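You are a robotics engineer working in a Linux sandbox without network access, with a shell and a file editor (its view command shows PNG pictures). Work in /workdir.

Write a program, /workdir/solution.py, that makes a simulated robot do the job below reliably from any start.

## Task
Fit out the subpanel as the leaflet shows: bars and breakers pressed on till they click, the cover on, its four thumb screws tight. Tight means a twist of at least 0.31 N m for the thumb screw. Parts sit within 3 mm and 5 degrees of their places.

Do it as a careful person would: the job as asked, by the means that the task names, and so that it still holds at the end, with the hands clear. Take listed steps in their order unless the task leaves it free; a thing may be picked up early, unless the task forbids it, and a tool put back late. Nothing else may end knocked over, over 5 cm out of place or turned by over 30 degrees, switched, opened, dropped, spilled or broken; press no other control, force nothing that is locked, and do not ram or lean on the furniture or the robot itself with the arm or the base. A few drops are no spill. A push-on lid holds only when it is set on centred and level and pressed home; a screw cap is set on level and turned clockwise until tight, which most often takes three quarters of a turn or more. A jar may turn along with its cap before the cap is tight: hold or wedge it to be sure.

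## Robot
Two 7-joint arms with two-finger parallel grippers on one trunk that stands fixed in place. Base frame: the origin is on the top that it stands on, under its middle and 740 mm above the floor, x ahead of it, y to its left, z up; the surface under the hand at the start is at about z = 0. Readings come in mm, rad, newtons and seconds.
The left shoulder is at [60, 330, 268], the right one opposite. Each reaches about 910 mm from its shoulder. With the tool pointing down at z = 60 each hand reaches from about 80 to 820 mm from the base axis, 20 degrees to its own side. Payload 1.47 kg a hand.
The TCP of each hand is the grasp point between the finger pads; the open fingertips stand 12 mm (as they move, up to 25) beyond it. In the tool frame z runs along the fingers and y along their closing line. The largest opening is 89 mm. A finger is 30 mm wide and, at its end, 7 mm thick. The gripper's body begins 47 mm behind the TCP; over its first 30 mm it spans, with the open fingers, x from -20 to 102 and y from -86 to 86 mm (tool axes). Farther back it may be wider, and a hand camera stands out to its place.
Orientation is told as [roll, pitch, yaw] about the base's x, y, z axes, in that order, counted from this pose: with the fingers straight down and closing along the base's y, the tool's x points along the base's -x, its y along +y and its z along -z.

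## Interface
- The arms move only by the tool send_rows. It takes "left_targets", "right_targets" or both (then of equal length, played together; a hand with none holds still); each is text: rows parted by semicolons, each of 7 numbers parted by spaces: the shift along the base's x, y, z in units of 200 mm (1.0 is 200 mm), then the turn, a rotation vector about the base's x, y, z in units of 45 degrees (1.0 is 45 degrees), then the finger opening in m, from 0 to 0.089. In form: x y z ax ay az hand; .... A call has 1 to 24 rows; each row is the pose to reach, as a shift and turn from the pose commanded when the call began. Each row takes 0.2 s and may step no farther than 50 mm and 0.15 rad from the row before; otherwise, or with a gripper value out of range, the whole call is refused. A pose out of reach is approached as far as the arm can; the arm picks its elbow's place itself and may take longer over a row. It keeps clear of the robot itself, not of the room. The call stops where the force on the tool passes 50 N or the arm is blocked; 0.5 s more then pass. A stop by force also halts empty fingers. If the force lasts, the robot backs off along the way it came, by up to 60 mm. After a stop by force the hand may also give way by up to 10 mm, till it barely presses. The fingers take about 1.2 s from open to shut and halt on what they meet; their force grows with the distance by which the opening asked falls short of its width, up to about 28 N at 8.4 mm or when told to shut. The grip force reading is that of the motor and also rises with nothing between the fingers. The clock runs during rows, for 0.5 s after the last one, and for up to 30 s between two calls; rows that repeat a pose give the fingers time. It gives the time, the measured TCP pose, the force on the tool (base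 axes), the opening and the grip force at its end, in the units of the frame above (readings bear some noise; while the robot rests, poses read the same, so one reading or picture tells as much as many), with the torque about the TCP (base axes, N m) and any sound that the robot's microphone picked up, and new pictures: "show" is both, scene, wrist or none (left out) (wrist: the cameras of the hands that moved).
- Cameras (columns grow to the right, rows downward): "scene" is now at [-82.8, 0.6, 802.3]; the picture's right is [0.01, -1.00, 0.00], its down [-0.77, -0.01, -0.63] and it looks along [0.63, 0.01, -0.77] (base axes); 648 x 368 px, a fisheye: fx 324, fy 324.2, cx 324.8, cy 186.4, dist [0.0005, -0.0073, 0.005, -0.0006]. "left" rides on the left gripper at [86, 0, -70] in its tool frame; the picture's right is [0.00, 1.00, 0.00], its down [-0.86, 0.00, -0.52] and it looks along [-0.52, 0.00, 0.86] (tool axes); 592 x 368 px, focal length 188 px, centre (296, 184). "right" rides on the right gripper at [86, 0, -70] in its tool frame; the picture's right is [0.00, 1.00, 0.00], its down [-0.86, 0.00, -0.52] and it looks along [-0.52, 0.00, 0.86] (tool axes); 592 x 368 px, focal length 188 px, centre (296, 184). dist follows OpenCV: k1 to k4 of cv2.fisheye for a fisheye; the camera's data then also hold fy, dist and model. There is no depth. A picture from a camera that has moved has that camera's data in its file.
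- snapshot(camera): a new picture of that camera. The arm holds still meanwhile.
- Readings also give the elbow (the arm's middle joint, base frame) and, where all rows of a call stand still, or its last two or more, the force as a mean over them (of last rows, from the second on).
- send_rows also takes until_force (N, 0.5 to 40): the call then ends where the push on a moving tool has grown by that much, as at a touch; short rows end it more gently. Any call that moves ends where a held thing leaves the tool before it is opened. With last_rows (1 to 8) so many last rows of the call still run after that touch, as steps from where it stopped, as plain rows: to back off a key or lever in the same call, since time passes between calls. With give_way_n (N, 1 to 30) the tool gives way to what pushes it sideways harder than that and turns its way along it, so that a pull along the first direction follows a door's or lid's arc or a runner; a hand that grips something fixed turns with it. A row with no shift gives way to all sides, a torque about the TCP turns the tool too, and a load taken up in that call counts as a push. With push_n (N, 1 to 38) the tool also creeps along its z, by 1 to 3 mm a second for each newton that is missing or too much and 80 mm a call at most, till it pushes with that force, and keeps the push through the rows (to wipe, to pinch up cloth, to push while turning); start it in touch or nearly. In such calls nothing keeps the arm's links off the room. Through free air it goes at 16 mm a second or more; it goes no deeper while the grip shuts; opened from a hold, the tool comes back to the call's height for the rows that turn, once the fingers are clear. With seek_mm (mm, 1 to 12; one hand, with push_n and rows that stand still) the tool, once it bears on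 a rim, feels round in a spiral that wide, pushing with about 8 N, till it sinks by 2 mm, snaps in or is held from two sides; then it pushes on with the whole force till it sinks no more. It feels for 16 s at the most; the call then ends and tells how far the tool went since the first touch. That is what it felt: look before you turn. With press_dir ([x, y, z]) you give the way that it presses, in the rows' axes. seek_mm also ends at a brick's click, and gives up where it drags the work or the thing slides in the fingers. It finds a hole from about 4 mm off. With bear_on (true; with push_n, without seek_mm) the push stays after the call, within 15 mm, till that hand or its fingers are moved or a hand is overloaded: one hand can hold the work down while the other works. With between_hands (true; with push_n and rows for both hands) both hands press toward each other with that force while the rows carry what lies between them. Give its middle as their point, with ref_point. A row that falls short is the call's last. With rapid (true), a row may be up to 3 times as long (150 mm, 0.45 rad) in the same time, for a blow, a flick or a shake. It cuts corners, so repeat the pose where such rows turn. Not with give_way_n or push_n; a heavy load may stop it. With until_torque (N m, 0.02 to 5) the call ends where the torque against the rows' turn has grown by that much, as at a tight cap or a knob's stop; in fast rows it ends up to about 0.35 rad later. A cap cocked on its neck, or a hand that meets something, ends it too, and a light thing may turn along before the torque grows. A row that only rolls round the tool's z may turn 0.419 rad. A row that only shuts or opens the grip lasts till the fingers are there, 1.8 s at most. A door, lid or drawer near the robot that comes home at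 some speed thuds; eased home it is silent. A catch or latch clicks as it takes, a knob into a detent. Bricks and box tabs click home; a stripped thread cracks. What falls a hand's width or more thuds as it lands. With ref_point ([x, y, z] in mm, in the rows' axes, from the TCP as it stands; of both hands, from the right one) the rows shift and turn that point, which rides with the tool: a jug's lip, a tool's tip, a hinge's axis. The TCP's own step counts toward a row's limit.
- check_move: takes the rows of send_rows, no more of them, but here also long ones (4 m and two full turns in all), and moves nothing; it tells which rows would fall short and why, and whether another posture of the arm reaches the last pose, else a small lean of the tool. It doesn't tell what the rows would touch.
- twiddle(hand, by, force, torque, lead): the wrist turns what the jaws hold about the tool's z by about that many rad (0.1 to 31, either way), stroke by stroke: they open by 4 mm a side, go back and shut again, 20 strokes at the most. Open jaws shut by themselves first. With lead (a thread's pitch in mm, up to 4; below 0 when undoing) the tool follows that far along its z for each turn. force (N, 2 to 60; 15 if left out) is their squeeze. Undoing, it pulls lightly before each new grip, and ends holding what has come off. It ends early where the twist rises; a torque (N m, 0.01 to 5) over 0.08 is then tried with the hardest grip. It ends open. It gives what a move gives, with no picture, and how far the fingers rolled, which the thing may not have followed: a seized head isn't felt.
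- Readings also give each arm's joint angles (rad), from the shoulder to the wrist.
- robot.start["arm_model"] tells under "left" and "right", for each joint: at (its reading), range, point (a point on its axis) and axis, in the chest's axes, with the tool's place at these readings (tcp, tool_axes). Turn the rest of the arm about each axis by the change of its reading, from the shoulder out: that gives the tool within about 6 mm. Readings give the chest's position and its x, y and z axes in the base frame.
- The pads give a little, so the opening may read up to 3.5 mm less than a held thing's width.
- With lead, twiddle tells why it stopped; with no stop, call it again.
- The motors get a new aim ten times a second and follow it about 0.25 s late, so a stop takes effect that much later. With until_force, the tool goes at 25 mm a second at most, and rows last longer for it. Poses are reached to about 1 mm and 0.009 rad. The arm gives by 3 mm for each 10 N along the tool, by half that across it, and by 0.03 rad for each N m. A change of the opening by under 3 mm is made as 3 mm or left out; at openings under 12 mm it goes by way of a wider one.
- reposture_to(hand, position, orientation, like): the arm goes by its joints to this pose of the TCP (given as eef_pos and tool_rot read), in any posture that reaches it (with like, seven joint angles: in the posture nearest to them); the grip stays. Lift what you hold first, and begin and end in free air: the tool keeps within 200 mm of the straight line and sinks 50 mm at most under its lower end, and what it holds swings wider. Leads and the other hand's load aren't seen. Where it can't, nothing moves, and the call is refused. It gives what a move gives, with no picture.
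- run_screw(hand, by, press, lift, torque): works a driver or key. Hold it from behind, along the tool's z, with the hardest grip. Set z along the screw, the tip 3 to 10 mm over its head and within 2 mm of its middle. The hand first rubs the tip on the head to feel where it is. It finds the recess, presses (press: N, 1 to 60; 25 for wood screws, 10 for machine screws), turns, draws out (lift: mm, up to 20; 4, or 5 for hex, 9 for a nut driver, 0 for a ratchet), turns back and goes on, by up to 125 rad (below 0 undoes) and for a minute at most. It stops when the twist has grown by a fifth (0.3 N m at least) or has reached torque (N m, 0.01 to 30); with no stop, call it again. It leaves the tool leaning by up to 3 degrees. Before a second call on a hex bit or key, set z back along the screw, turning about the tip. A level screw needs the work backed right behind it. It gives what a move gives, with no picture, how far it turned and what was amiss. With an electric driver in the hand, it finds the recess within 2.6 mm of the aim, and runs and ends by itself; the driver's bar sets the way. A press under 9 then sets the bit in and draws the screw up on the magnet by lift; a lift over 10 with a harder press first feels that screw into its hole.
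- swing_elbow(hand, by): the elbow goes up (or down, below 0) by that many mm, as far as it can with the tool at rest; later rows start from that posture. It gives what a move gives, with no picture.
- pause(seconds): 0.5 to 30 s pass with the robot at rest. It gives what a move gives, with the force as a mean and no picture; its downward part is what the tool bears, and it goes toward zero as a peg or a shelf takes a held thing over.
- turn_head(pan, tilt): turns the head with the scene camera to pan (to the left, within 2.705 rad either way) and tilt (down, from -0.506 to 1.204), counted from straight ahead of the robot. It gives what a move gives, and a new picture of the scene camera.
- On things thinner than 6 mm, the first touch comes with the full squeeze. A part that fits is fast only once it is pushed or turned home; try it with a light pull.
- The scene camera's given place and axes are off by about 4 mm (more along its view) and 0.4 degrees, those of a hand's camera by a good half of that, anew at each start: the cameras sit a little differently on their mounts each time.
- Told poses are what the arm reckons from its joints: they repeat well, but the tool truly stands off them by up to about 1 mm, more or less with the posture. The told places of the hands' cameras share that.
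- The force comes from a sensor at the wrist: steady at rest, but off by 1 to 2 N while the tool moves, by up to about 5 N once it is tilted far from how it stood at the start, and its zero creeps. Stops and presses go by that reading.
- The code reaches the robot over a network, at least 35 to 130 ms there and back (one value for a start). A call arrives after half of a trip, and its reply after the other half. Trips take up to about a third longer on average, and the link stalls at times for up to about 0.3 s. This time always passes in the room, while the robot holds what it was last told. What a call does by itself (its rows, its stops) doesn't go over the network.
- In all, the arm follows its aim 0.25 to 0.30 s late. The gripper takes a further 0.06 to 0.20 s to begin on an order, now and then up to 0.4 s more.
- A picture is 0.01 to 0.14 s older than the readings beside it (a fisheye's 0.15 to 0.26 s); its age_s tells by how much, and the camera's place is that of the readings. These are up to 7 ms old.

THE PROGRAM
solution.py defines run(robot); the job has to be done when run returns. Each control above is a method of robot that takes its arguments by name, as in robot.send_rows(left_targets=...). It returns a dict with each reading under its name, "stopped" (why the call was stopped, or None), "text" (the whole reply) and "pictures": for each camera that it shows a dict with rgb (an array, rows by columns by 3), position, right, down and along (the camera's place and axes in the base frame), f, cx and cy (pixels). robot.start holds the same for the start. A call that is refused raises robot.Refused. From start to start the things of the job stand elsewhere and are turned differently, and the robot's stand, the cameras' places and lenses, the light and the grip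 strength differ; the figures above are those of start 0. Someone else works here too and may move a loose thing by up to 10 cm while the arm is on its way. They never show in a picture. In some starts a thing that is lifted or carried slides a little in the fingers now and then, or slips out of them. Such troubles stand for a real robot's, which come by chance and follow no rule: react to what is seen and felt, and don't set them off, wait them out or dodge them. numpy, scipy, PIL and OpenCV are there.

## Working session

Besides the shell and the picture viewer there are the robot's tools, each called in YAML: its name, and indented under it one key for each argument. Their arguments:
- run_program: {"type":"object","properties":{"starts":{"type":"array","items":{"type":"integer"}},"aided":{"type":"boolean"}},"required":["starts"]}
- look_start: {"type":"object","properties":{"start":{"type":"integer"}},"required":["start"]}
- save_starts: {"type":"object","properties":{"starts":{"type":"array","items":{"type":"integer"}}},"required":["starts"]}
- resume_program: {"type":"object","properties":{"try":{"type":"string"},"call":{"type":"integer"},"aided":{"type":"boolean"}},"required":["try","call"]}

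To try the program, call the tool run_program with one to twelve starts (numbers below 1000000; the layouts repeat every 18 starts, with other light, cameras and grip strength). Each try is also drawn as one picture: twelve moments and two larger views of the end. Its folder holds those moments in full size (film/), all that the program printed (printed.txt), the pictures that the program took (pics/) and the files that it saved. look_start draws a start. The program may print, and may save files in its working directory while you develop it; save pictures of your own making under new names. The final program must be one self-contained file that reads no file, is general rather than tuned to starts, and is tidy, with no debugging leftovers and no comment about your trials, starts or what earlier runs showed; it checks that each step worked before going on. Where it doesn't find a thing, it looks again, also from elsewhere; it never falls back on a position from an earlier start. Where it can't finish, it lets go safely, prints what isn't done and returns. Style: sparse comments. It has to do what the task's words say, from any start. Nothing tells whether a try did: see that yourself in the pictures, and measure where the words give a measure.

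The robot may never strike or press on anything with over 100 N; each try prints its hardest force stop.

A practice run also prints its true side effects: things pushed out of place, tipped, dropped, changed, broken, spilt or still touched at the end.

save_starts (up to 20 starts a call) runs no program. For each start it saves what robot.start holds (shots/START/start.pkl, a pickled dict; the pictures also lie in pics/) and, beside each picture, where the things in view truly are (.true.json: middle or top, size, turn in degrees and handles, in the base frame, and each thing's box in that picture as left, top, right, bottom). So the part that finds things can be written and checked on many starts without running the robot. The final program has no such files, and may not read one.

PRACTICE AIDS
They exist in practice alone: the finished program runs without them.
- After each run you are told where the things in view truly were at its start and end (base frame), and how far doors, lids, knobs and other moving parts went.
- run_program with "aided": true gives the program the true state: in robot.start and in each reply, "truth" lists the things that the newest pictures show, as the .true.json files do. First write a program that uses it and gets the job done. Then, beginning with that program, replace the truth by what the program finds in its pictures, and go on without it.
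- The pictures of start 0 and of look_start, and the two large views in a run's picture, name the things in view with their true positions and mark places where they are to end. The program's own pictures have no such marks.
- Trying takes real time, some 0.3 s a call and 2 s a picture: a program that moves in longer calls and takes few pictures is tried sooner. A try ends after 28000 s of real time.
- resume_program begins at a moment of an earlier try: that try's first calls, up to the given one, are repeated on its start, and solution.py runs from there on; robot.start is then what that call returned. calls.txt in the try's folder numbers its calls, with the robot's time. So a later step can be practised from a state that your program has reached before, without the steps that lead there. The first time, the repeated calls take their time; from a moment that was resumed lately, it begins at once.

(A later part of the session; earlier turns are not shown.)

```bash
cd /workdir && cat src/d_view.py src/e_find.py
```

```text
# ---------------------------------------------------------------- pictures

LENS_DOUBT = np.array([3, 3, 5, 0.008, 0.008, 0.008, 0.012, 0.02, 1.5, 1.5])


class View:
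    """A hand camera's picture, with that camera's errors (place, axes, focal length, bulge, centre) and colour gains."""

    def __init__(self, picture, tool, opening, lens, gain):
        self.rgb = np.ascontiguousarray(picture["rgb"])
        self.img = cv2.GaussianBlur(self.rgb.astype(np.float32), (0, 0), 0.6)
        self.vivid = (2 * self.img - self.img.mean(2, keepdims=True))
        self.told = axes(picture["position"], np.array(picture["down"], float), picture["along"])
        self.f = picture["f"]
        self.centre = np.array([picture["cx"], picture["cy"]]) - 0.5
        self.size = self.rgb.shape[:2]
        self.tool, self.opening, self.lens, self.gain = tool, opening, lens, gain
        self.free = self.beside_gripper()

    def camera(self, lens=None):
        lens = self.lens if lens is None else lens
        return self.told @ frame(lens[:3], lens[3:6])

    @property
    def eye(self):
        return self.camera()[:3, 3]

    def within(self, room):
        """The same picture, with another frame as the room."""
        view = copy(self)
        view.told, view.tool = inv(room) @ self.told, inv(room) @ self.tool
        return view

    def project(self, points, lens=None):
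        lens = self.lens if lens is None else lens
        q = apply(inv(self.camera(lens)), points)
        flat = q[..., :2] / np.maximum(q[..., 2:], 5.0)
        bulge = 1 + lens[6] + lens[7] * np.minimum((flat ** 2).sum(-1, keepdims=True), 4)
        return self.centre + lens[8:10] + self.f * flat * bulge

    def rays(self, pixels):
        seen = (np.asarray(pixels, float) - self.centre - self.lens[8:10]) / self.f
        flat = seen
        for _ in range(4):
            flat = seen / (1 + self.lens[6] + self.lens[7] * (flat ** 2).sum(-1, keepdims=True))
        return unit(np.concatenate([flat, np.ones_like(flat[..., :1])], -1) @ self.camera()[:3, :3].T)

    def on_level(self, pixels, z):
        rays = self.rays(pixels)
        return self.eye + rays * ((z - self.eye[2]) / np.minimum(rays[..., 2:], -0.05))

    def beside_gripper(self):
        free = np.ones(self.size, np.uint8)
        tip, half = tip_reach(self.opening), self.opening / 2
        pad = corners((-16, half - 1, tip - 60), (16, half + 6, tip + 1))
        back = corners((-12, half, tip - 60), (12, half + 13, tip - 4))
        link = np.vstack([corners((-16, half, tip - 62), (16, half + 21, tip - 42)),
                          corners((-16, 10, -60), (16, 72 + half / 3, -46))])
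        for part, side in itertools.product((pad, back, link), (1, -1)):
            outline = self.project(apply(self.tool, part * [1, side, 1]))
            cv2.fillConvexPoly(free, cv2.convexHull(np.round(outline).astype(np.int32)), 0)
        free[305:] = 0
        free[:2] = free[:, :2] = free[:, -2:] = 0
        return free

    def beside(self, known, in_box):
        """Where the picture shows none of these things; the box's floor is left open with `in_box`."""
        free = self.free.copy()
        for shape, T in known:
            for hull in [shape.points] if shape is BOX and not in_box else shape.hulls:
                outline = self.project(apply(T, hull)).clip(-2000, 2000)
                cv2.fillConvexPoly(free, cv2.convexHull(np.round(outline).astype(np.int32)), 0)
        return free

    def at(self, image, pixels):
        p = np.asarray(pixels, np.float32)
        flat = p.reshape(-1, 2)
        rows = -(-len(flat) // 1000)
        grid = np.resize(flat, (max(rows, 1), 1000, 2)) if len(flat) else np.zeros((1, 1, 2), np.float32)
        values = cv2.remap(image, grid, None, cv2.INTER_LINEAR, borderMode=cv2.BORDER_CONSTANT)
        return values.reshape((-1,) + image.shape[2:])[:len(flat)].reshape(p.shape[:-1] + image.shape[2:])

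    def shows(self, points):
        return self.at(self.free, self.project(points)) > 0

    def colours(self, points):
        return self.at(self.img, self.project(points)) * self.gain

    def outline(self, shape, T, others):
        """The shape's edge points that show here: indices, pixels, directions, normals and the darker side."""
        index = shape.seen(apply(inv(T), self.eye))
        points = apply(T, shape.rows[index, :3])
        keep = self.shows(points)
        for other, place in others:
            back = inv(place)
            keep[keep] = ~other.hides(apply(back, self.eye), apply(back, points[keep]), -0.5)
        index, points = index[keep], points[keep]
        pixels, ahead, dark = self.project(points + 0.1 * np.array([0 * points, shape.rows[index, 3:6], shape.rows[index, 12:15]]) @ T[:3, :3].T)
        along = unit(ahead - pixels)
        normal = along[:, ::-1] * [1, -1]
        return index, pixels, along, normal, ((dark - pixels) * normal).sum(1)

    @cached_property
    def bank(self):
        """Edge strength by direction: sixteen ways toward the darker side, then the same for either side."""
        root = 40 * np.sqrt(self.vivid.clip(-100) + 200)
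        gx, gy = (cv2.Sobel(root, cv2.CV_32F, *order, scale=1 / 8) for order in ((1, 0), (0, 1)))
        xx, xy, yy, sx, sy = (a.mean(2) for a in (gx * gx, gx * gy, gy * gy, gx, gy))
        either, falling = [], []
        for a in np.arange(8) * np.pi / 8:
            c, s = np.float32([np.cos(a), np.sin(a)])
            power = (c * c * xx + 2 * c * s * xy + s * s * yy).clip(0)
            strength = ramp(np.sqrt(power), 2, 12) * (power / (xx + yy + 0.01)) ** 2
            either.append(strength - 0.7 * cv2.blur(strength, (9, 9)))
            falling.append(c * sx + s * sy < 0)
        signed = [np.where(down == way, e, np.minimum(e, 0)) for way in (True, False) for e, down in zip(either, falling)]
        return (np.array(signed + either + either) * 127).astype(np.int8)

    def edges(self, shape, T, reach, others=()):
        """Pairs the shape's edge points with the picture's edges: indices, pixels, normals, strengths."""
        index, pixels, along, normal, darker = self.outline(shape, T, others)
        steps = np.arange(-np.ceil(reach) - 1, np.ceil(reach) + 1.1, 0.5)
        line = pixels[:, None] + steps[:, None] * normal[:, None]
        profile = sum(self.at(self.vivid, line + k * along[:, None]) for k in (-1, 0, 1)) / 3
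        change = (profile[:, 2:] - profile[:, :-2]) / np.sqrt(0.5 + (profile[:, 2:] + profile[:, :-2]).mean(2, keepdims=True) / 400)
        strength = np.sqrt((change ** 2).mean(2))
        strength[change.sum(2) * darker[:, None] > 1e-6] *= 0.1
        a, b, c = strength[:, :-2], strength[:, 1:-1], strength[:, 2:]
        steps = steps[2:-2]
        merit = np.where((b >= a) & (b > c), b, 0) * np.exp(-0.5 * (steps / (0.7 * reach)) ** 2)
        k, n = merit.argmax(1), np.arange(len(index))
        a, b, c = a[n, k], b[n, k], c[n, k]
        offset = steps[k] + 0.25 * np.clip((a - c) / np.minimum(a - 2 * b + c, -1e-6), -1, 1)
        return index, pixels + offset[:, None] * normal, normal, np.where(merit[n, k] > 0, b, 0)


class Fit(NamedTuple):
    pose: np.ndarray
    match: float
    evidence: float
    count: float = 0.0


def align(shape, T, views, span, others=()):
    """Slides a shape over a level grid, `span` mm each way, to where most of its edges find an edge."""
    grid = np.arange(-span, span + 0.1, max(1.5, span / 10))
    slides = np.array(list(itertools.product(grid, grid)))
    total, count = np.zeros(len(slides)), 1e-6
    for view in views:
        index, pixels, _, normal, darker = view.outline(shape, T, others)
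        way = normal * np.where(darker < 0, -1, 1)[:, None]
        layer = np.round(np.arctan2(way[:, 1], way[:, 0]) * 8 / np.pi).astype(int) % 16 + 16 * (abs(darker) < 1e-6)
        points = apply(T, shape.rows[index, :3])
        moved = pixels + np.tensordot(slides, view.project(points + np.eye(2, 3)[:, None]) - pixels, 1)
        u, v = ((moved[..., k] + 0.5).astype(int).clip(0, view.size[1 - k] - 1) for k in (0, 1))
        total += view.bank[layer, v, u] @ shape.rows[index, 16] / 127
        count += shape.rows[index, 16].sum()
    return Fit(shift(*slides[total.argmax()]) @ T, total.max() / count, total.max() - 0.15 * count)


def free_pose(start, dofs):
    """Poses near `start`: shifts x, y, z along the room's axes and turns a, b, c about them, u, v, w about its own."""
    def pose(values):
        v = dict.fromkeys("xyzabcuvw", 0.0) | dict(zip(dofs, values))
        T = about(start, start[:3, 3], frame(turn=np.array([v["a"], v["b"], v["c"]]) / 40))
        return shift(v["x"], v["y"], v["z"]) @ T @ frame(turn=np.array([v["u"], v["v"], v["w"]]) / 40)
    return pose


def fit(shape, start, views, dofs="xyzabc", reaches=(5, 3, 2, 1.5, 1.5), others=(), lens=None, hold=0.05):
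    """Moves a shape till its edges lie on the pictures' edges; `match` is the share of edges that then agree.

    With `lens`, the camera's errors are solved for as well, in place."""
    pose = free_pose(start, dofs)
    n = len(dofs)
    x = np.zeros(n) if lens is None else np.concatenate([np.zeros(n), lens / LENS_DOUBT])
    stiffness = np.concatenate([np.ones(n) * hold, np.full(len(x) - n, 3.0)])

    def misses(x, pairs):
        T = pose(x[:n])
        errors = None if lens is None else x[n:] * LENS_DOUBT
        return np.concatenate([((view.project(apply(T, shape.rows[index, :3]), errors) - pixels) * normal).sum(1)
                               for view, (index, pixels, normal, _) in zip(views, pairs)])

    for reach in reaches:
        pairs = [view.edges(shape, pose(x[:n]), reach, others) for view in views]
        strength = np.concatenate([pair[3] for pair in pairs])
        if len(strength) < 8:
            return Fit(start, 0.0, 0.0)
        weight = np.concatenate([shape.rows[pair[0], 16] for pair in pairs])
        trust = weight * np.clip((strength - 2) / 12, 0, 1)
        r = misses(x, pairs)
        if len(x):
            J = np.column_stack([(misses(x + d, pairs) - r) / 0.01 for d in 0.01 * np.eye(len(x))])
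            dx = np.zeros(len(x))
            for scale in (0.6, 0.4, 0.3):
                w = trust / (1 + ((r + J @ dx) / (scale * reach)) ** 2) ** 2
                dx = -np.linalg.solve(J.T @ (J * w[:, None]) + np.diag(stiffness), J.T @ (w * r) + stiffness * x)
            x, r = x + dx, r + J @ dx
        if lens is not None:
            lens[:] = x[n:] * LENS_DOUBT
    match = float((trust * np.exp(-0.5 * (r / 0.7) ** 2)).sum() / weight.sum())
    return Fit(pose(x[:n]), match, (match - 0.4) * weight.sum(), weight.sum())



# ---------------------------------------------------------------- finding things

def chroma(rgb):
    rgb = rgb + 8
    return np.log(rgb[..., 0] / rgb[..., 1]), np.log(rgb[..., 2] / rgb[..., 1]), rgb.mean(-1)


def tone(rgb, name):
    """How well colours fit a material, from 0 to 1."""
    red, blue, light = chroma(rgb)
    plain = ramp(red, -0.09, -0.02) * ramp(red, 0.35, 0.25) * ramp(blue, -0.24, -0.14) * ramp(blue, 0.25, 0.15)
    return {"plain": lambda: plain,
            "grey": lambda: plain * ramp(light, 80, 120) * ramp(red - blue, 0.27, 0.18),
            "white": lambda: plain * ramp(light, 130, 180) * ramp(red - blue, 0.2, 0.1),
            "black": lambda: np.maximum(plain * ramp(light, 135, 90), ramp(light, 45, 30)),
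            "wood": lambda: ramp(red, -0.04, 0.02) * ramp(red, 0.35, 0.25) * ramp(red - blue, 0.16, 0.26) * ramp(light, 60, 90),
            "mat": lambda: ramp(red, 0.0, -0.06) * ramp(blue, 0.0, -0.08),
            "red": lambda: ramp(red, 0.3, 0.6) * ramp(blue, -0.4, -0.28),
            "green": lambda: ramp(red, -0.22, -0.45) * ramp(blue, 0, -0.15),
            "blue": lambda: ramp(blue, 0.15, 0.35),
            "copper": lambda: ramp(red - blue, 0.2, 0.6)}[name]().astype(np.float32)


def shade(shape, T, views, solid, name):
    """How well one solid of a shape shows that material."""
    hull = apply(T, shape.hulls[solid])
    if len(shape.hulls) == 1:
        # A bar's sides mirror what it lies on, so only its upper face tells.
        hull = hull[np.argsort(hull @ (T[:3, :3] @ np.round(T[2, :3] / abs(T[2, :3]).max() * 0.5001)))[4:]]
    points = np.vstack([hull.mean(0) + k * (hull - hull.mean(0)) for k in (0.25, 0.5, 0.75)])
    values = np.concatenate([tone(view.colours(points), name)[view.shows(points)] for view in views])
    return float(values.mean()) if len(values) else 0.0


class Plan:
    """A picture laid flat on one level, with the things already known blanked out."""

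    def __init__(self, view, level, step, known=(), in_box=False):
        self.step = step
        half = int(1.3 * (view.eye[2] - level) / step)
        grid = np.arange(-half, half + 1) * step
        self.points = np.dstack([*np.meshgrid(grid + view.eye[0], grid + view.eye[1]), np.full((len(grid),) * 2, level)])
        free = view.beside(known, in_box)
        self.shown = view.shows(self.points).astype(np.float32)
        self.open = (view.at(free, view.project(self.points)) > 0) & (self.points[..., 0] > 320) & (self.points[..., 0] < 790)
        self.rgb = view.colours(self.points).astype(np.float32)

    def tones(self, *names):
        return np.dstack([tone(self.rgb, name) * self.shown for name in names])

    def mean(self, image, size):
        return cv2.blur(image, tuple(int(v / self.step / 2) * 2 + 1 for v in size), borderType=cv2.BORDER_CONSTANT)

    def ring(self, image, inner, outer):
        a, b = np.prod(inner), np.prod(outer)
        return (self.mean(image, outer) * b - self.mean(image, inner) * a) / (b - a)

    def peaks(self, layers, measure, yaws, apart, least, most):
        """The best places and yaws for `measure`, which rates a pattern lying along x at each place."""
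        n = len(layers)
        best, turned = np.zeros((n, n), np.float32), np.zeros((n, n))
        for yaw in yaws:
            turn = cv2.getRotationMatrix2D(((n - 1) / 2,) * 2, float(yaw), 1)
            score = measure(*cv2.split(cv2.warpAffine(layers, turn, (n, n))))
            score = cv2.warpAffine(score, turn, (n, n), flags=cv2.INTER_LINEAR | cv2.WARP_INVERSE_MAP)
            turned[score > best] = yaw
            best = np.maximum(best, score)
        best *= self.open
        found = []
        while len(found) < most and best.max() > least:
            row, column = np.unravel_index(best.argmax(), best.shape)
            found.append((float(best[row, column]), self.points[row, column], turned[row, column]))
            cv2.circle(best, (int(column), int(row)), int(apart / self.step), 0, -1)
        return found


def best_fit(shape, guesses, views, span, dofs, reaches=(4, 3, 2, 1.5, 1.5), others=(), keep=3, hold=0.05):
    rough = sorted((align(shape, T, views, span, others) for T in guesses), key=lambda f: -f.evidence)
    fine = [fit(shape, f.pose, views, dofs, reaches, others, hold=hold) for f in rough[:keep]]
    return max(fine, key=lambda f: f.evidence, default=Fit(np.eye(4), 0.0, 0.0))
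< truncated lines 288-359 >
...Sobel(image, -1, *order), axis=2) for order in ((1, 0), (0, 1)))
            side = cv2.dilate(plan.mean(ramp(gy - 1.5 * gx, 15, 120) * free, (80, 2)), np.ones((3, 1)))
            end = cv2.dilate(plan.mean(ramp(gx - gy, 15, 120) * free, (2, 10)), np.ones((1, 9)))
            sides = np.minimum(np.roll(side, 4, 0), np.roll(side, -4, 0))
            ends = np.roll(end, 22, 1) + np.roll(end, -22, 1)
            return sides * (0.3 + 0.35 * ends) * (0.2 + 0.8 * plan.mean(metal * free, (84, 10)))
        layers = np.dstack([vivid, metal, plan.open]).astype(np.float32)
        return plan.peaks(layers, measure, range(0, 180, 4), 25, 0.08, 4)
    plan = Plan(view, 68, 2, known, in_box)
    wide = 2 * SHAPES[kind].hulls[2][:, 1].max()

    def measure(colour, black):
        return (plan.mean(colour, (44, wide)) - plan.ring(colour, (56, wide + 12), (76, wide + 32))
                + 0.3 * plan.ring(black, (46, wide), (72, wide)) * (plan.mean(colour, (44, wide)) > 0.2))

    def bulk(colour, black):
        return 0.3 * plan.mean((black + colour) * plan.open, (40, 40)) * ramp(plan.mean(black * plan.open, (40, 40)), 0.1, 0.3)
    layers = plan.tones(kind, "black")
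    return plan.peaks(layers, measure, range(0, 180, 15), 30, 0.25, 5) + plan.peaks(layers, bulk, [0], 50, 0.18, 0 if in_box else 1)


def rests_at(kind, view, point, yaw, levels, usual):
    """Resting poses of a part that would show at this point of a picture: the usual ones, or all of them."""
    shape, ray, level = SHAPES[kind], point - view.eye, np.eye(4)
    around = [spin(Z, yaw + a) for a in range(0, 360, 15)]
    if kind in BAR_PLACES:
        along = spin(Z, yaw)[:3, 0]
        poses = [shift(z=z) @ axes((0, 0, 0), along, Z) for z in levels]
        for rise in (-0.6, -0.4, -0.2, 0.2, 0.4, 0.6):
            y = unit(along + rise * ray / ray[2])
            poses.append(resting(shape, axes((0, 0, 0), y, Z - y * y[2])))
        if not usual:
            poses = [shift(z=z) @ resting(shape, a @ spin(X, 90)) for a in around[:6] for z in levels]
    elif kind == "screw":
        turns = [level, spin(Y, 180)] + [a @ spin(Y, tilt) for a in around[::3] for tilt in (56, 90)]
        poses = [shift(z=z) @ resting(shape, turn) for turn in turns for z in levels]
        poses += [shift(z=z - SHANK) for z in levels if z > SHANK]
    else:
        rests = [level] if usual else [spin(X, 90), spin(X, -90), spin(Y, 90), spin(Y, -90)]
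        poses = [shift(z=z) @ resting(shape, a @ rest) for a in around for rest in rests for z in levels]
    middle = shape.hulls[2 if kind in COLOURS else 0].mean(0)
    return [frame(view.eye + ray * (apply(T, middle)[2] - view.eye[2]) / ray[2] - apply(T, middle)) @ T for T in poses]


def squared_up(kind, T, levels):
    """The pose stood square on the nearest level, where it nearly is so."""
    shape = SHAPES[kind]
    k = abs(T[2, :3]).argmax()
    up = T[:3, k] * np.sign(T[2, k])
    if angle(up, Z) > (22 if kind in BAR_PLACES else 10) or (kind == "screw" and k != 2):
        return None
    T = about(T, shape.middle(T), frame(turn=unit(np.cross(up, Z)) * angle(up, Z) * DEG))
    sunk = [0, SHANK, BOX_TOP + COVER_THICK - SCREW_REST] if kind == "screw" and T[2, 2] > 0 else [0]
    gaps = np.subtract.outer(levels, sunk).ravel() - apply(T, shape.points)[:, 2].min()
    gap = gaps[abs(gaps).argmin()]
    return shift(z=gap) @ T if abs(gap) < 3 else None


def ribbing(T, views):
    """How strongly a bar's row of screw heads shows where this pose would have it."""
    y, best = np.arange(-31.5, 31.5, 0.75), 0.0
    for view, z in itertools.product(views, (12.2, 13.4)):
        line = np.column_stack([0 * y, y, 0 * y + z])
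        seen = view.shows(apply(T, line)) & ~BARE_BAR.hides(apply(inv(T), view.eye), line)
        if seen.mean() > 0.7:
            light = np.sqrt(view.colours(apply(T, line[seen])))
            best = max(best, abs(np.exp(2j * np.pi * y[seen] / 9) @ (light - light.mean(0))).mean() / seen.sum())
    return best


def settle_bar(poses, views, others, levels, guess):
    """The best of these poses after fitting. A bar's top is where its screw heads show; if they do not, it faces down."""
    shape = SHAPES["silver"]
    rough = best_fit(BARE_BAR, poses, views, 16, "xyzcu", others=others, keep=4).pose
    rolls = [rough @ about(np.eye(4), shape.centre, spin(Y, roll)) for roll in (0, 90, 180, 270)]
    fits = [fit(shape, T, views, "xyzabc", (2, 2, 1.5, 1.5), others) for T in rolls]
    ribs = np.array([ribbing(f.pose, views) for f in fits])
    stood = guess is not None and abs(guess[2, 1]) > 0.9
    likely = [0.07 * (angle(T[:3, 2], guess[:3, 2]) < 45) if stood else 0.15 * (T[2, 2] < -0.7) for T in rolls]
    found = fits[(ribs + likely).argmax()]
    match = found.match + 0.05 if ribs.max() > 0.3 else min(found.match, 0.57)
    square = squared_up("silver", found.pose, levels)
    if square is not None:
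        square = fit(shape, square, views, "xyc", (2, 2, 1.5, 1.5), others)
        found = square if square.match > found.match - 0.22 else found
    return found._replace(match=match)


def settle(kind, poses, views, others, levels, guess):
    """The best of these poses after fitting; the part is taken to tilt only where the pictures insist."""
    if kind in BAR_PLACES:
        return settle_bar(poses, views, others, levels, guess)
    shape, screw = SHAPES[kind], kind == "screw"
    if screw and guess is not None and guess[2, 2] > 0.99 and guess[2, 3] > BOX_TOP - SHANK:
        standing = fit(shape, guess, views, "xyz", (4, 3, 2, 1.5, 1.5), others)
        if standing.match > 0.5 and norm((standing.pose - guess)[:3, 3]) < 5:
            return standing
    found = best_fit(shape, poses, views, 9 if screw else 16, "xyzc", others=others, keep=5, hold=(0.05, 0.05, 6 if screw else 1, 0.05))
    if found.match < 0.3:
        return found
    tilted = fit(shape, found.pose, views, "xyzabc", (3, 2, 1.5, 1.5), others)
    found = tilted if tilted.match > found.match + (0.06 if screw else 0.02) else found
    square = squared_up(kind, found.pose, levels)
    if square is None:
        return found
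    square = fit(shape, square, views, "xyc", (2, 2, 1.5, 1.5), others)
    return square if square.match > found.match - 0.1 else found


def plausible(kind, found, views, others):
    shape = SHAPES[kind]
    points = apply(found.pose, shape.points)
    core = apply(found.pose, shape.hulls[0].mean(0) + 0.6 * (shape.hulls[0] - shape.hulls[0].mean(0)))
    if not -5 < points[:, 2].min() < 90 or any(other.holds(apply(inv(T), core), -1).mean() > 0.2 for other, T in others):
        return False
    if kind in BAR_PLACES:
        copper, wood, mat = (shade(shape, found.pose, views, 0, name) for name in ("copper", "wood", "mat"))
        return wood + mat < 0.65 and (copper > 0.35) == (kind == "copper")
    if kind == "screw":
        return shade(shape, found.pose, views, 0, "black") > 0.5
    face_down = found.pose[2, 2] < -0.3 and found.match > 0.48
    return (face_down or shade(shape, found.pose, views, 2, kind) > 0.12) and shade(shape, found.pose, views, 1, "black") > 0.25


def nearby(known, point):
    return [(shape, T) for shape, T in known if norm((T[:3, 3] - point)[:2]) < 100 + abs(shape.points).max()]


def find_parts(kind, count, views, known, levels_at, guess=None, in_box=False):
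    """Up to `count` fits of loose parts of this kind; `guess` is a pose to try first."""
    shape, found = SHAPES[kind], []
    marks = sorted(((*seed, view) for view in views for seed in seeds(kind, view, known, in_box)), key=lambda seed: -seed[0])
    marks = marks[:6 + 4 * count]
    if guess is not None:
        marks.insert(0, (np.inf, apply(guess, shape.hulls[2 if kind in COLOURS else 0].mean(0)), heading(guess[:3, 1]), views[0]))
    for usual, (score, point, yaw, view) in itertools.product((True, False)[:1 + (kind != "screw")], marks):
        sure = [f.pose for f in found if f.match > 0.58]
        if len(sure) >= count:
            break
        if any(shape.hides(apply(inv(T), view.eye), apply(inv(T), [2 * point - view.eye]), 4)[0] for T in sure):
            continue
        near = sorted((v for v in views if v.shows(point)), key=lambda v: norm(v.eye - point))[:3 if count > 1 else 4]
        others, levels = nearby(known, point), levels_at(point)
        poses = rests_at(kind, view, point, yaw, levels, usual) + [guess] * (score == np.inf)
        best = settle(kind, poses, near, others, levels, guess) if near else Fit(np.eye(4), 0.0, 0.0)
        expected = guess is not None and norm(shape.middle(best.pose) - shape.middle(guess)) < 6
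        if kind == "screw":
            best = best._replace(match=min(best.match, 1.15 * best.match * best.count / (best.count + 30)))
        if best.match > (0.38 if expected or kind == "screw" else 0.5) and plausible(kind, best, near, others):
            rivals = [f for f in found if norm(shape.middle(f.pose) - shape.middle(best.pose)) < 22]
            if all(f.match < best.match for f in rivals):
                found = [f for f in found if all(f is not rival for rival in rivals)] + [best]
    return sorted(found, key=lambda f: -f.match)[:count]


class Signs:
    """What in a picture speaks for or against a breaker of some colour, given the things already known."""

    def __init__(self, view, colour, known, relief):
        self.view, self.shape = view, SHAPES[colour]
        slope = view.on_level(np.dstack(np.meshgrid(*map(np.arange, view.size[::-1]))), 0) - view.eye
        self.ground = np.zeros(view.size, np.float32)
        for z in np.arange(2, 96, 2):
            self.ground[relief.height[relief.cells(view.eye + slope * (1 - z / view.eye[2]))] >= z] = z
        self.ground[view.free == 0] = np.inf
        weight = np.where(view.beside([thing for thing in known if thing[0] is not BOARD], True), 1, 0.1)
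        tones = [2 * tone(view.img * view.gain, name) - 1 for name in ("black", colour)]
        self.tones = np.array([np.minimum(tones[0], weight / 2), 3 * np.minimum(tones[1], weight)])
        self.bank = np.array([cv2.dilate(layer.astype(np.int16), np.ones((3, 3))) for layer in view.bank[16:24]]) / 127

    def lookup(self, points):
        pixels = self.view.project(points)
        u, v = ((pixels[..., k] + 0.5).astype(int).clip(0, self.view.size[1 - k] - 1) for k in (0, 1))
        return pixels, u, v, points[..., 2] > self.ground[v, u] - 2

    def rate(self, poses, edges):
        """How well the colours fit each pose and, with that weight, the edges."""
        eye = unit(np.einsum("ni,nij->nj", self.view.eye - poses[:, :3, 3], poses[:, :3, :3]) - self.shape.centre)
        points, normals, coloured = self.shape.skin
        _, u, v, shown = self.lookup(apply_all(poses, points))
        score = 4 * (self.tones[coloured, v, u] * shown * (eye @ normals.T).clip(0)).mean(1)
        if edges:
            rows = self.shape.rows[::2]
            one, other = eye @ rows[:, 6:9].T, eye @ rows[:, 9:12].T
            pixels, u, v, shown = self.lookup(apply_all(poses, rows[:, :3]))
            along = self.view.project(apply_all(poses, rows[:, :3] + rows[:, 3:6])) - pixels
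            layer = np.round(np.arctan2(-along[..., 0], along[..., 1]) * 8 / np.pi).astype(int) % 8
            shown &= (one * other < 0) | ((one > 0) & (other > 0) & (rows[:, 15] > 0))
            score += 2.5 * edges * ((self.bank[layer, v, u] - 0.15) * shown).mean(1)
        return score


def find_tumbled(colour, views, known, point):
    """A breaker in any attitude near a point: random poses are laid on the known things, and the best ones refined."""
    shape, relief, chance = SHAPES[colour], Relief(known), np.random.default_rng(0)
    signs = [Signs(view, colour, known, relief) for view in views]

    def placed(turns, middles):
        poses = np.tile(np.eye(4), (len(middles), 1, 1))
        poses[:, :3, :3], poses[:, :3, 3] = turns, middles - turns @ shape.centre
        return poses

    def sunk(poses):
        points = apply_all(poses, shape.skin[0][::3])
        return relief.height[relief.cells(points)] - points[..., 2]

    def rate(poses, edges):
        depth = sunk(poses)
        return np.mean([s.rate(poses, edges) for s in signs], 0) - 2 * (depth > 2).mean(1) + 0.01 * (depth.max(1) + 4).clip(None, 0)

    def best(poses, scores, count):
        """The best poses, but only a few that are alike."""
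        order = np.argsort(-scores)[:4 * count]
        marks = apply_all(poses[order], shape.centre + 30 * np.eye(3)).reshape(len(order), -1)
        alike = np.tril(cdist(marks, marks) < 30, -1).sum(1)
        return poses[order[np.argsort(0.03 * alike.clip(0, 20) - scores[order])[:count]]]

    poses = placed(Rotation.from_quat(chance.normal(size=(24000, 4))).as_matrix(), point + chance.uniform(-80, 80, (24000, 3)))
    poses[:, 2, 3] += np.quantile(sunk(poses), 0.96, 1)
    scores = np.concatenate([rate(some, 0) for some in np.split(poses, 12)])
    for keep, step in zip((600, 400, 300, 200, 150, 100, 80, 60, 50, 40), (9, 7, 6, 5, 4, 3, 2.5, 2, 1.5, 1)):
        brood = 3000 // keep
        parents = np.repeat(best(poses, scores, keep), brood, 0)
        steps = chance.normal(0, step, (len(parents), 6))
        steps[::brood] = 0
        turns = Rotation.from_rotvec(steps[:, 3:] / 35).as_matrix() @ parents[:, :3, :3]
        poses = placed(turns, apply_all(parents, shape.centre[None])[:, 0] + 0.7 * steps[:, :3])
        scores = rate(poses, ramp(step, 8, 4))
        fittest = brood * np.arange(keep) + scores.reshape(keep, brood).argmax(1)
        poses, scores = poses[fittest], scores[fittest]
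    others = nearby(known, point)
    fits = [fit(shape, T @ spin(Z, flip), views, "xyzabc", (4, 3, 2, 1.5, 1.5), others) for T in best(poses, scores, 14) for flip in (0, 180)]
    merits = 0.5 * rate(np.array([f.pose for f in fits]), 0) + [f.match for f in fits]
    found = fits[merits.argmax()]
    return [found] if merits.max() > 0.48 and plausible(colour, found, views, others) else []


def in_hand(kind, grasp, view, may_turn=True):
    """The tool's pose on a held part, as the picture shows it; the part can only slide down or turn between the pads."""
    line = view.tool[:3, 1]
    room = axes(apply(view.tool, (tip_reach(view.opening) - 4) * Z), line, line * line[2] - Z)
    shape, views, start = SHAPES[kind], [view.within(room)], inv(room) @ view.tool @ inv(grasp)
    dofs, turns = ("xz", [0]) if kind == "screw" or not may_turn else ("xzb", [0, -10, 10])

    def merit(slide, turn):
        T = shift(z=slide) @ spin(Y, turn) @ start
        seen = fit(shape, T, views, dofs, (3, 2, 1.5, 1.5), hold=[8, 1 if slide else 8, 4][:len(dofs)])
        aside, down = (seen.pose @ inv(start))[[0, 2], 3]
        return seen.match - 0.02 * aside ** 2 - 0.02 * min(abs(down), 3) - 0.08 * bool(turn), seen.pose
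    best, pose = max((merit(slide, turn) for slide, turn in itertools.product((0, 3, 5, 7), turns)), key=lambda pair: pair[0])
    return inv(room @ pose) @ view.tool if best > 0.3 else grasp
```

```bash
cd /workdir && sed -n 78,160p src/e_find.py
```

```text
def best_fit(shape, guesses, views, span, dofs, reaches=(4, 3, 2, 1.5, 1.5), others=(), keep=3, hold=0.05):
    rough = sorted((align(shape, T, views, span, others) for T in guesses), key=lambda f: -f.evidence)
    fine = [fit(shape, f.pose, views, dofs, reaches, others, hold=hold) for f in rough[:keep]]
    return max(fine, key=lambda f: f.evidence, default=Fit(np.eye(4), 0.0, 0.0))


def balance(view, box):
    """Sets a camera's colour gains so that the box's posts come out grey."""
    posts = apply(box, [(x + a, y + b, BOX_TOP) for x, y in SCREW_HOLES for a in (-8, 8) for b in (-8, 8)])
    grey = np.median(view.colours(posts[view.shows(posts)]), 0)
    view.gain *= grey.mean() / grey


def find_box(view):
    """Looks for the dark slot block in its grey tray; the box's x points away from the copper stabs."""
    plan = Plan(view, 15, 3)
    red, blue, light = chroma(plan.rgb)
    layers = np.dstack([ramp(light, 100, 60), ramp(np.hypot(red, blue), 0.35, 0.2)]) * plan.shown[..., None]

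    def measure(dark, dull):
        return plan.mean(dark, (70, 250)) - plan.ring(dark, (95, 275), (170, 300)) + plan.mean(dull, (190, 320)) - 1
    marks = plan.peaks(layers.astype(np.float32), measure, range(0, 180, 4), 100, 0.05, 3)
    guesses = [frame(at * [1, 1, 0]) @ spin(Z, yaw + more) for _, at, yaw in marks for more in range(-8, 9, 2)]
    found = best_fit(BOX, guesses, [view], 36, "xyc")
    if found.match < 0.5:
        return None
    stabs = np.array([(x, (n - 4.5) * SLOT_PITCH + y, 18) for n in range(10) for x in (-29, -25, -21) for y in (-2, 0, 2)])
    return max((found.pose, found.pose @ spin(Z, 180)), key=lambda T: tone(view.colours(apply(T, stabs)), "copper").sum())


def find_cover(views, known, level=20, guesses=()):
    guesses = list(guesses)
    for view in views:
        plan = Plan(view, level, 3, known)

        def measure(grey):
            return (plan.ring(grey, (60, 270), (190, 320)) - 0.5 * plan.mean(grey, (36, 240))
                    - plan.ring(grey, (215, 345), (250, 380)))
        guesses += [frame(at) @ spin(Z, yaw) for _, at, yaw in plan.peaks(plan.tones("grey"), measure, range(0, 180, 3), 40, 0.2, 2)]
    found = best_fit(COVER, guesses, views, 15, "xyzabc", (10, 8, 6, 4, 3, 2, 1.5), known)
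    return found.pose if found.match > 0.5 else None


def find_board(views, known):
    """The board, with its x toward the row of screw holes."""
    guesses = []
    for view in views:
        plan = Plan(view, BOARD_TOP, 3)

        def measure(wood, black):
            return plan.mean(wood + 0.7 * black, 2 * BOARD_HALF) - plan.ring(wood, 2 * BOARD_HALF + 8, 2 * BOARD_HALF + 45)
        for _, at, yaw in plan.peaks(plan.tones("wood", "black"), measure, range(-45, 46, 3), 20, 0.3, 3):
            guesses.append(frame(at * [1, 1, 0]) @ spin(Z, yaw))
    found = best_fit(BOARD, guesses, views, 20, "xyc", (8, 6, 4, 3, 2, 1.5), known)
    return found.pose if found.match > 0.28 else None


def seeds(kind, view, known, in_box=False):
    """Places in a picture where a part of this kind may be: (score, point on the line of sight, yaw)."""
    grounds = [BOARD] + [COVER] * in_box + [BOX] * (in_box and kind not in BAR_PLACES)
    known = [(shape, T) for shape, T in known if shape not in grounds]
    if kind == "screw":
        plan = Plan(view, 22, 2, known, in_box)

        def measure(black, plain):
            # In deep shadow everything is black, but the mat keeps its tint.
            return sum(plan.mean(knob, (16, 16)) - 0.8 * plan.ring(knob, (36, 36), (50, 50)) for knob in (black / 2, black * plain / 2))
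        return plan.peaks(plan.tones("black", "plain"), measure, [0], 22, 0.2, 8)
    if kind in BAR_PLACES:
        plan = Plan(view, 22, 2, known, in_box)
        vivid = 2 * plan.rgb - plan.rgb.mean(2, keepdims=True)
        metal = (1 - plan.tones("mat", "wood").max(2)) * ramp(plan.rgb.mean(2), 35, 60)

        def measure(*layers):
            image, metal, free = np.dstack(layers[:3]), layers[3], cv2.erode(layers[4], np.ones((3, 3)))
            gx, gy = (np.linalg.norm(cv2.Sobel(image, -1, *order), axis=2) for order in ((1, 0), (0, 1)))
            side = cv2.dilate(plan.mean(ramp(gy - 1.5 * gx, 15, 120) * free, (80, 2)), np.ones((3, 1)))
            end = cv2.dilate(plan.mean(ramp(gx - gy, 15, 120) * free, (2, 10)), np.ones((1, 9)))
            sides = np.minimum(np.roll(side, 4, 0), np.roll(side, -4, 0))
            ends = np.roll(end, 22, 1) + np.roll(end, -22, 1)
            return sides * (0.3 + 0.35 * ends) * (0.2 + 0.8 * plan.mean(metal * free, (84, 10)))
        layers = np.dstack([vivid, metal, plan.open]).astype(np.float32)
```

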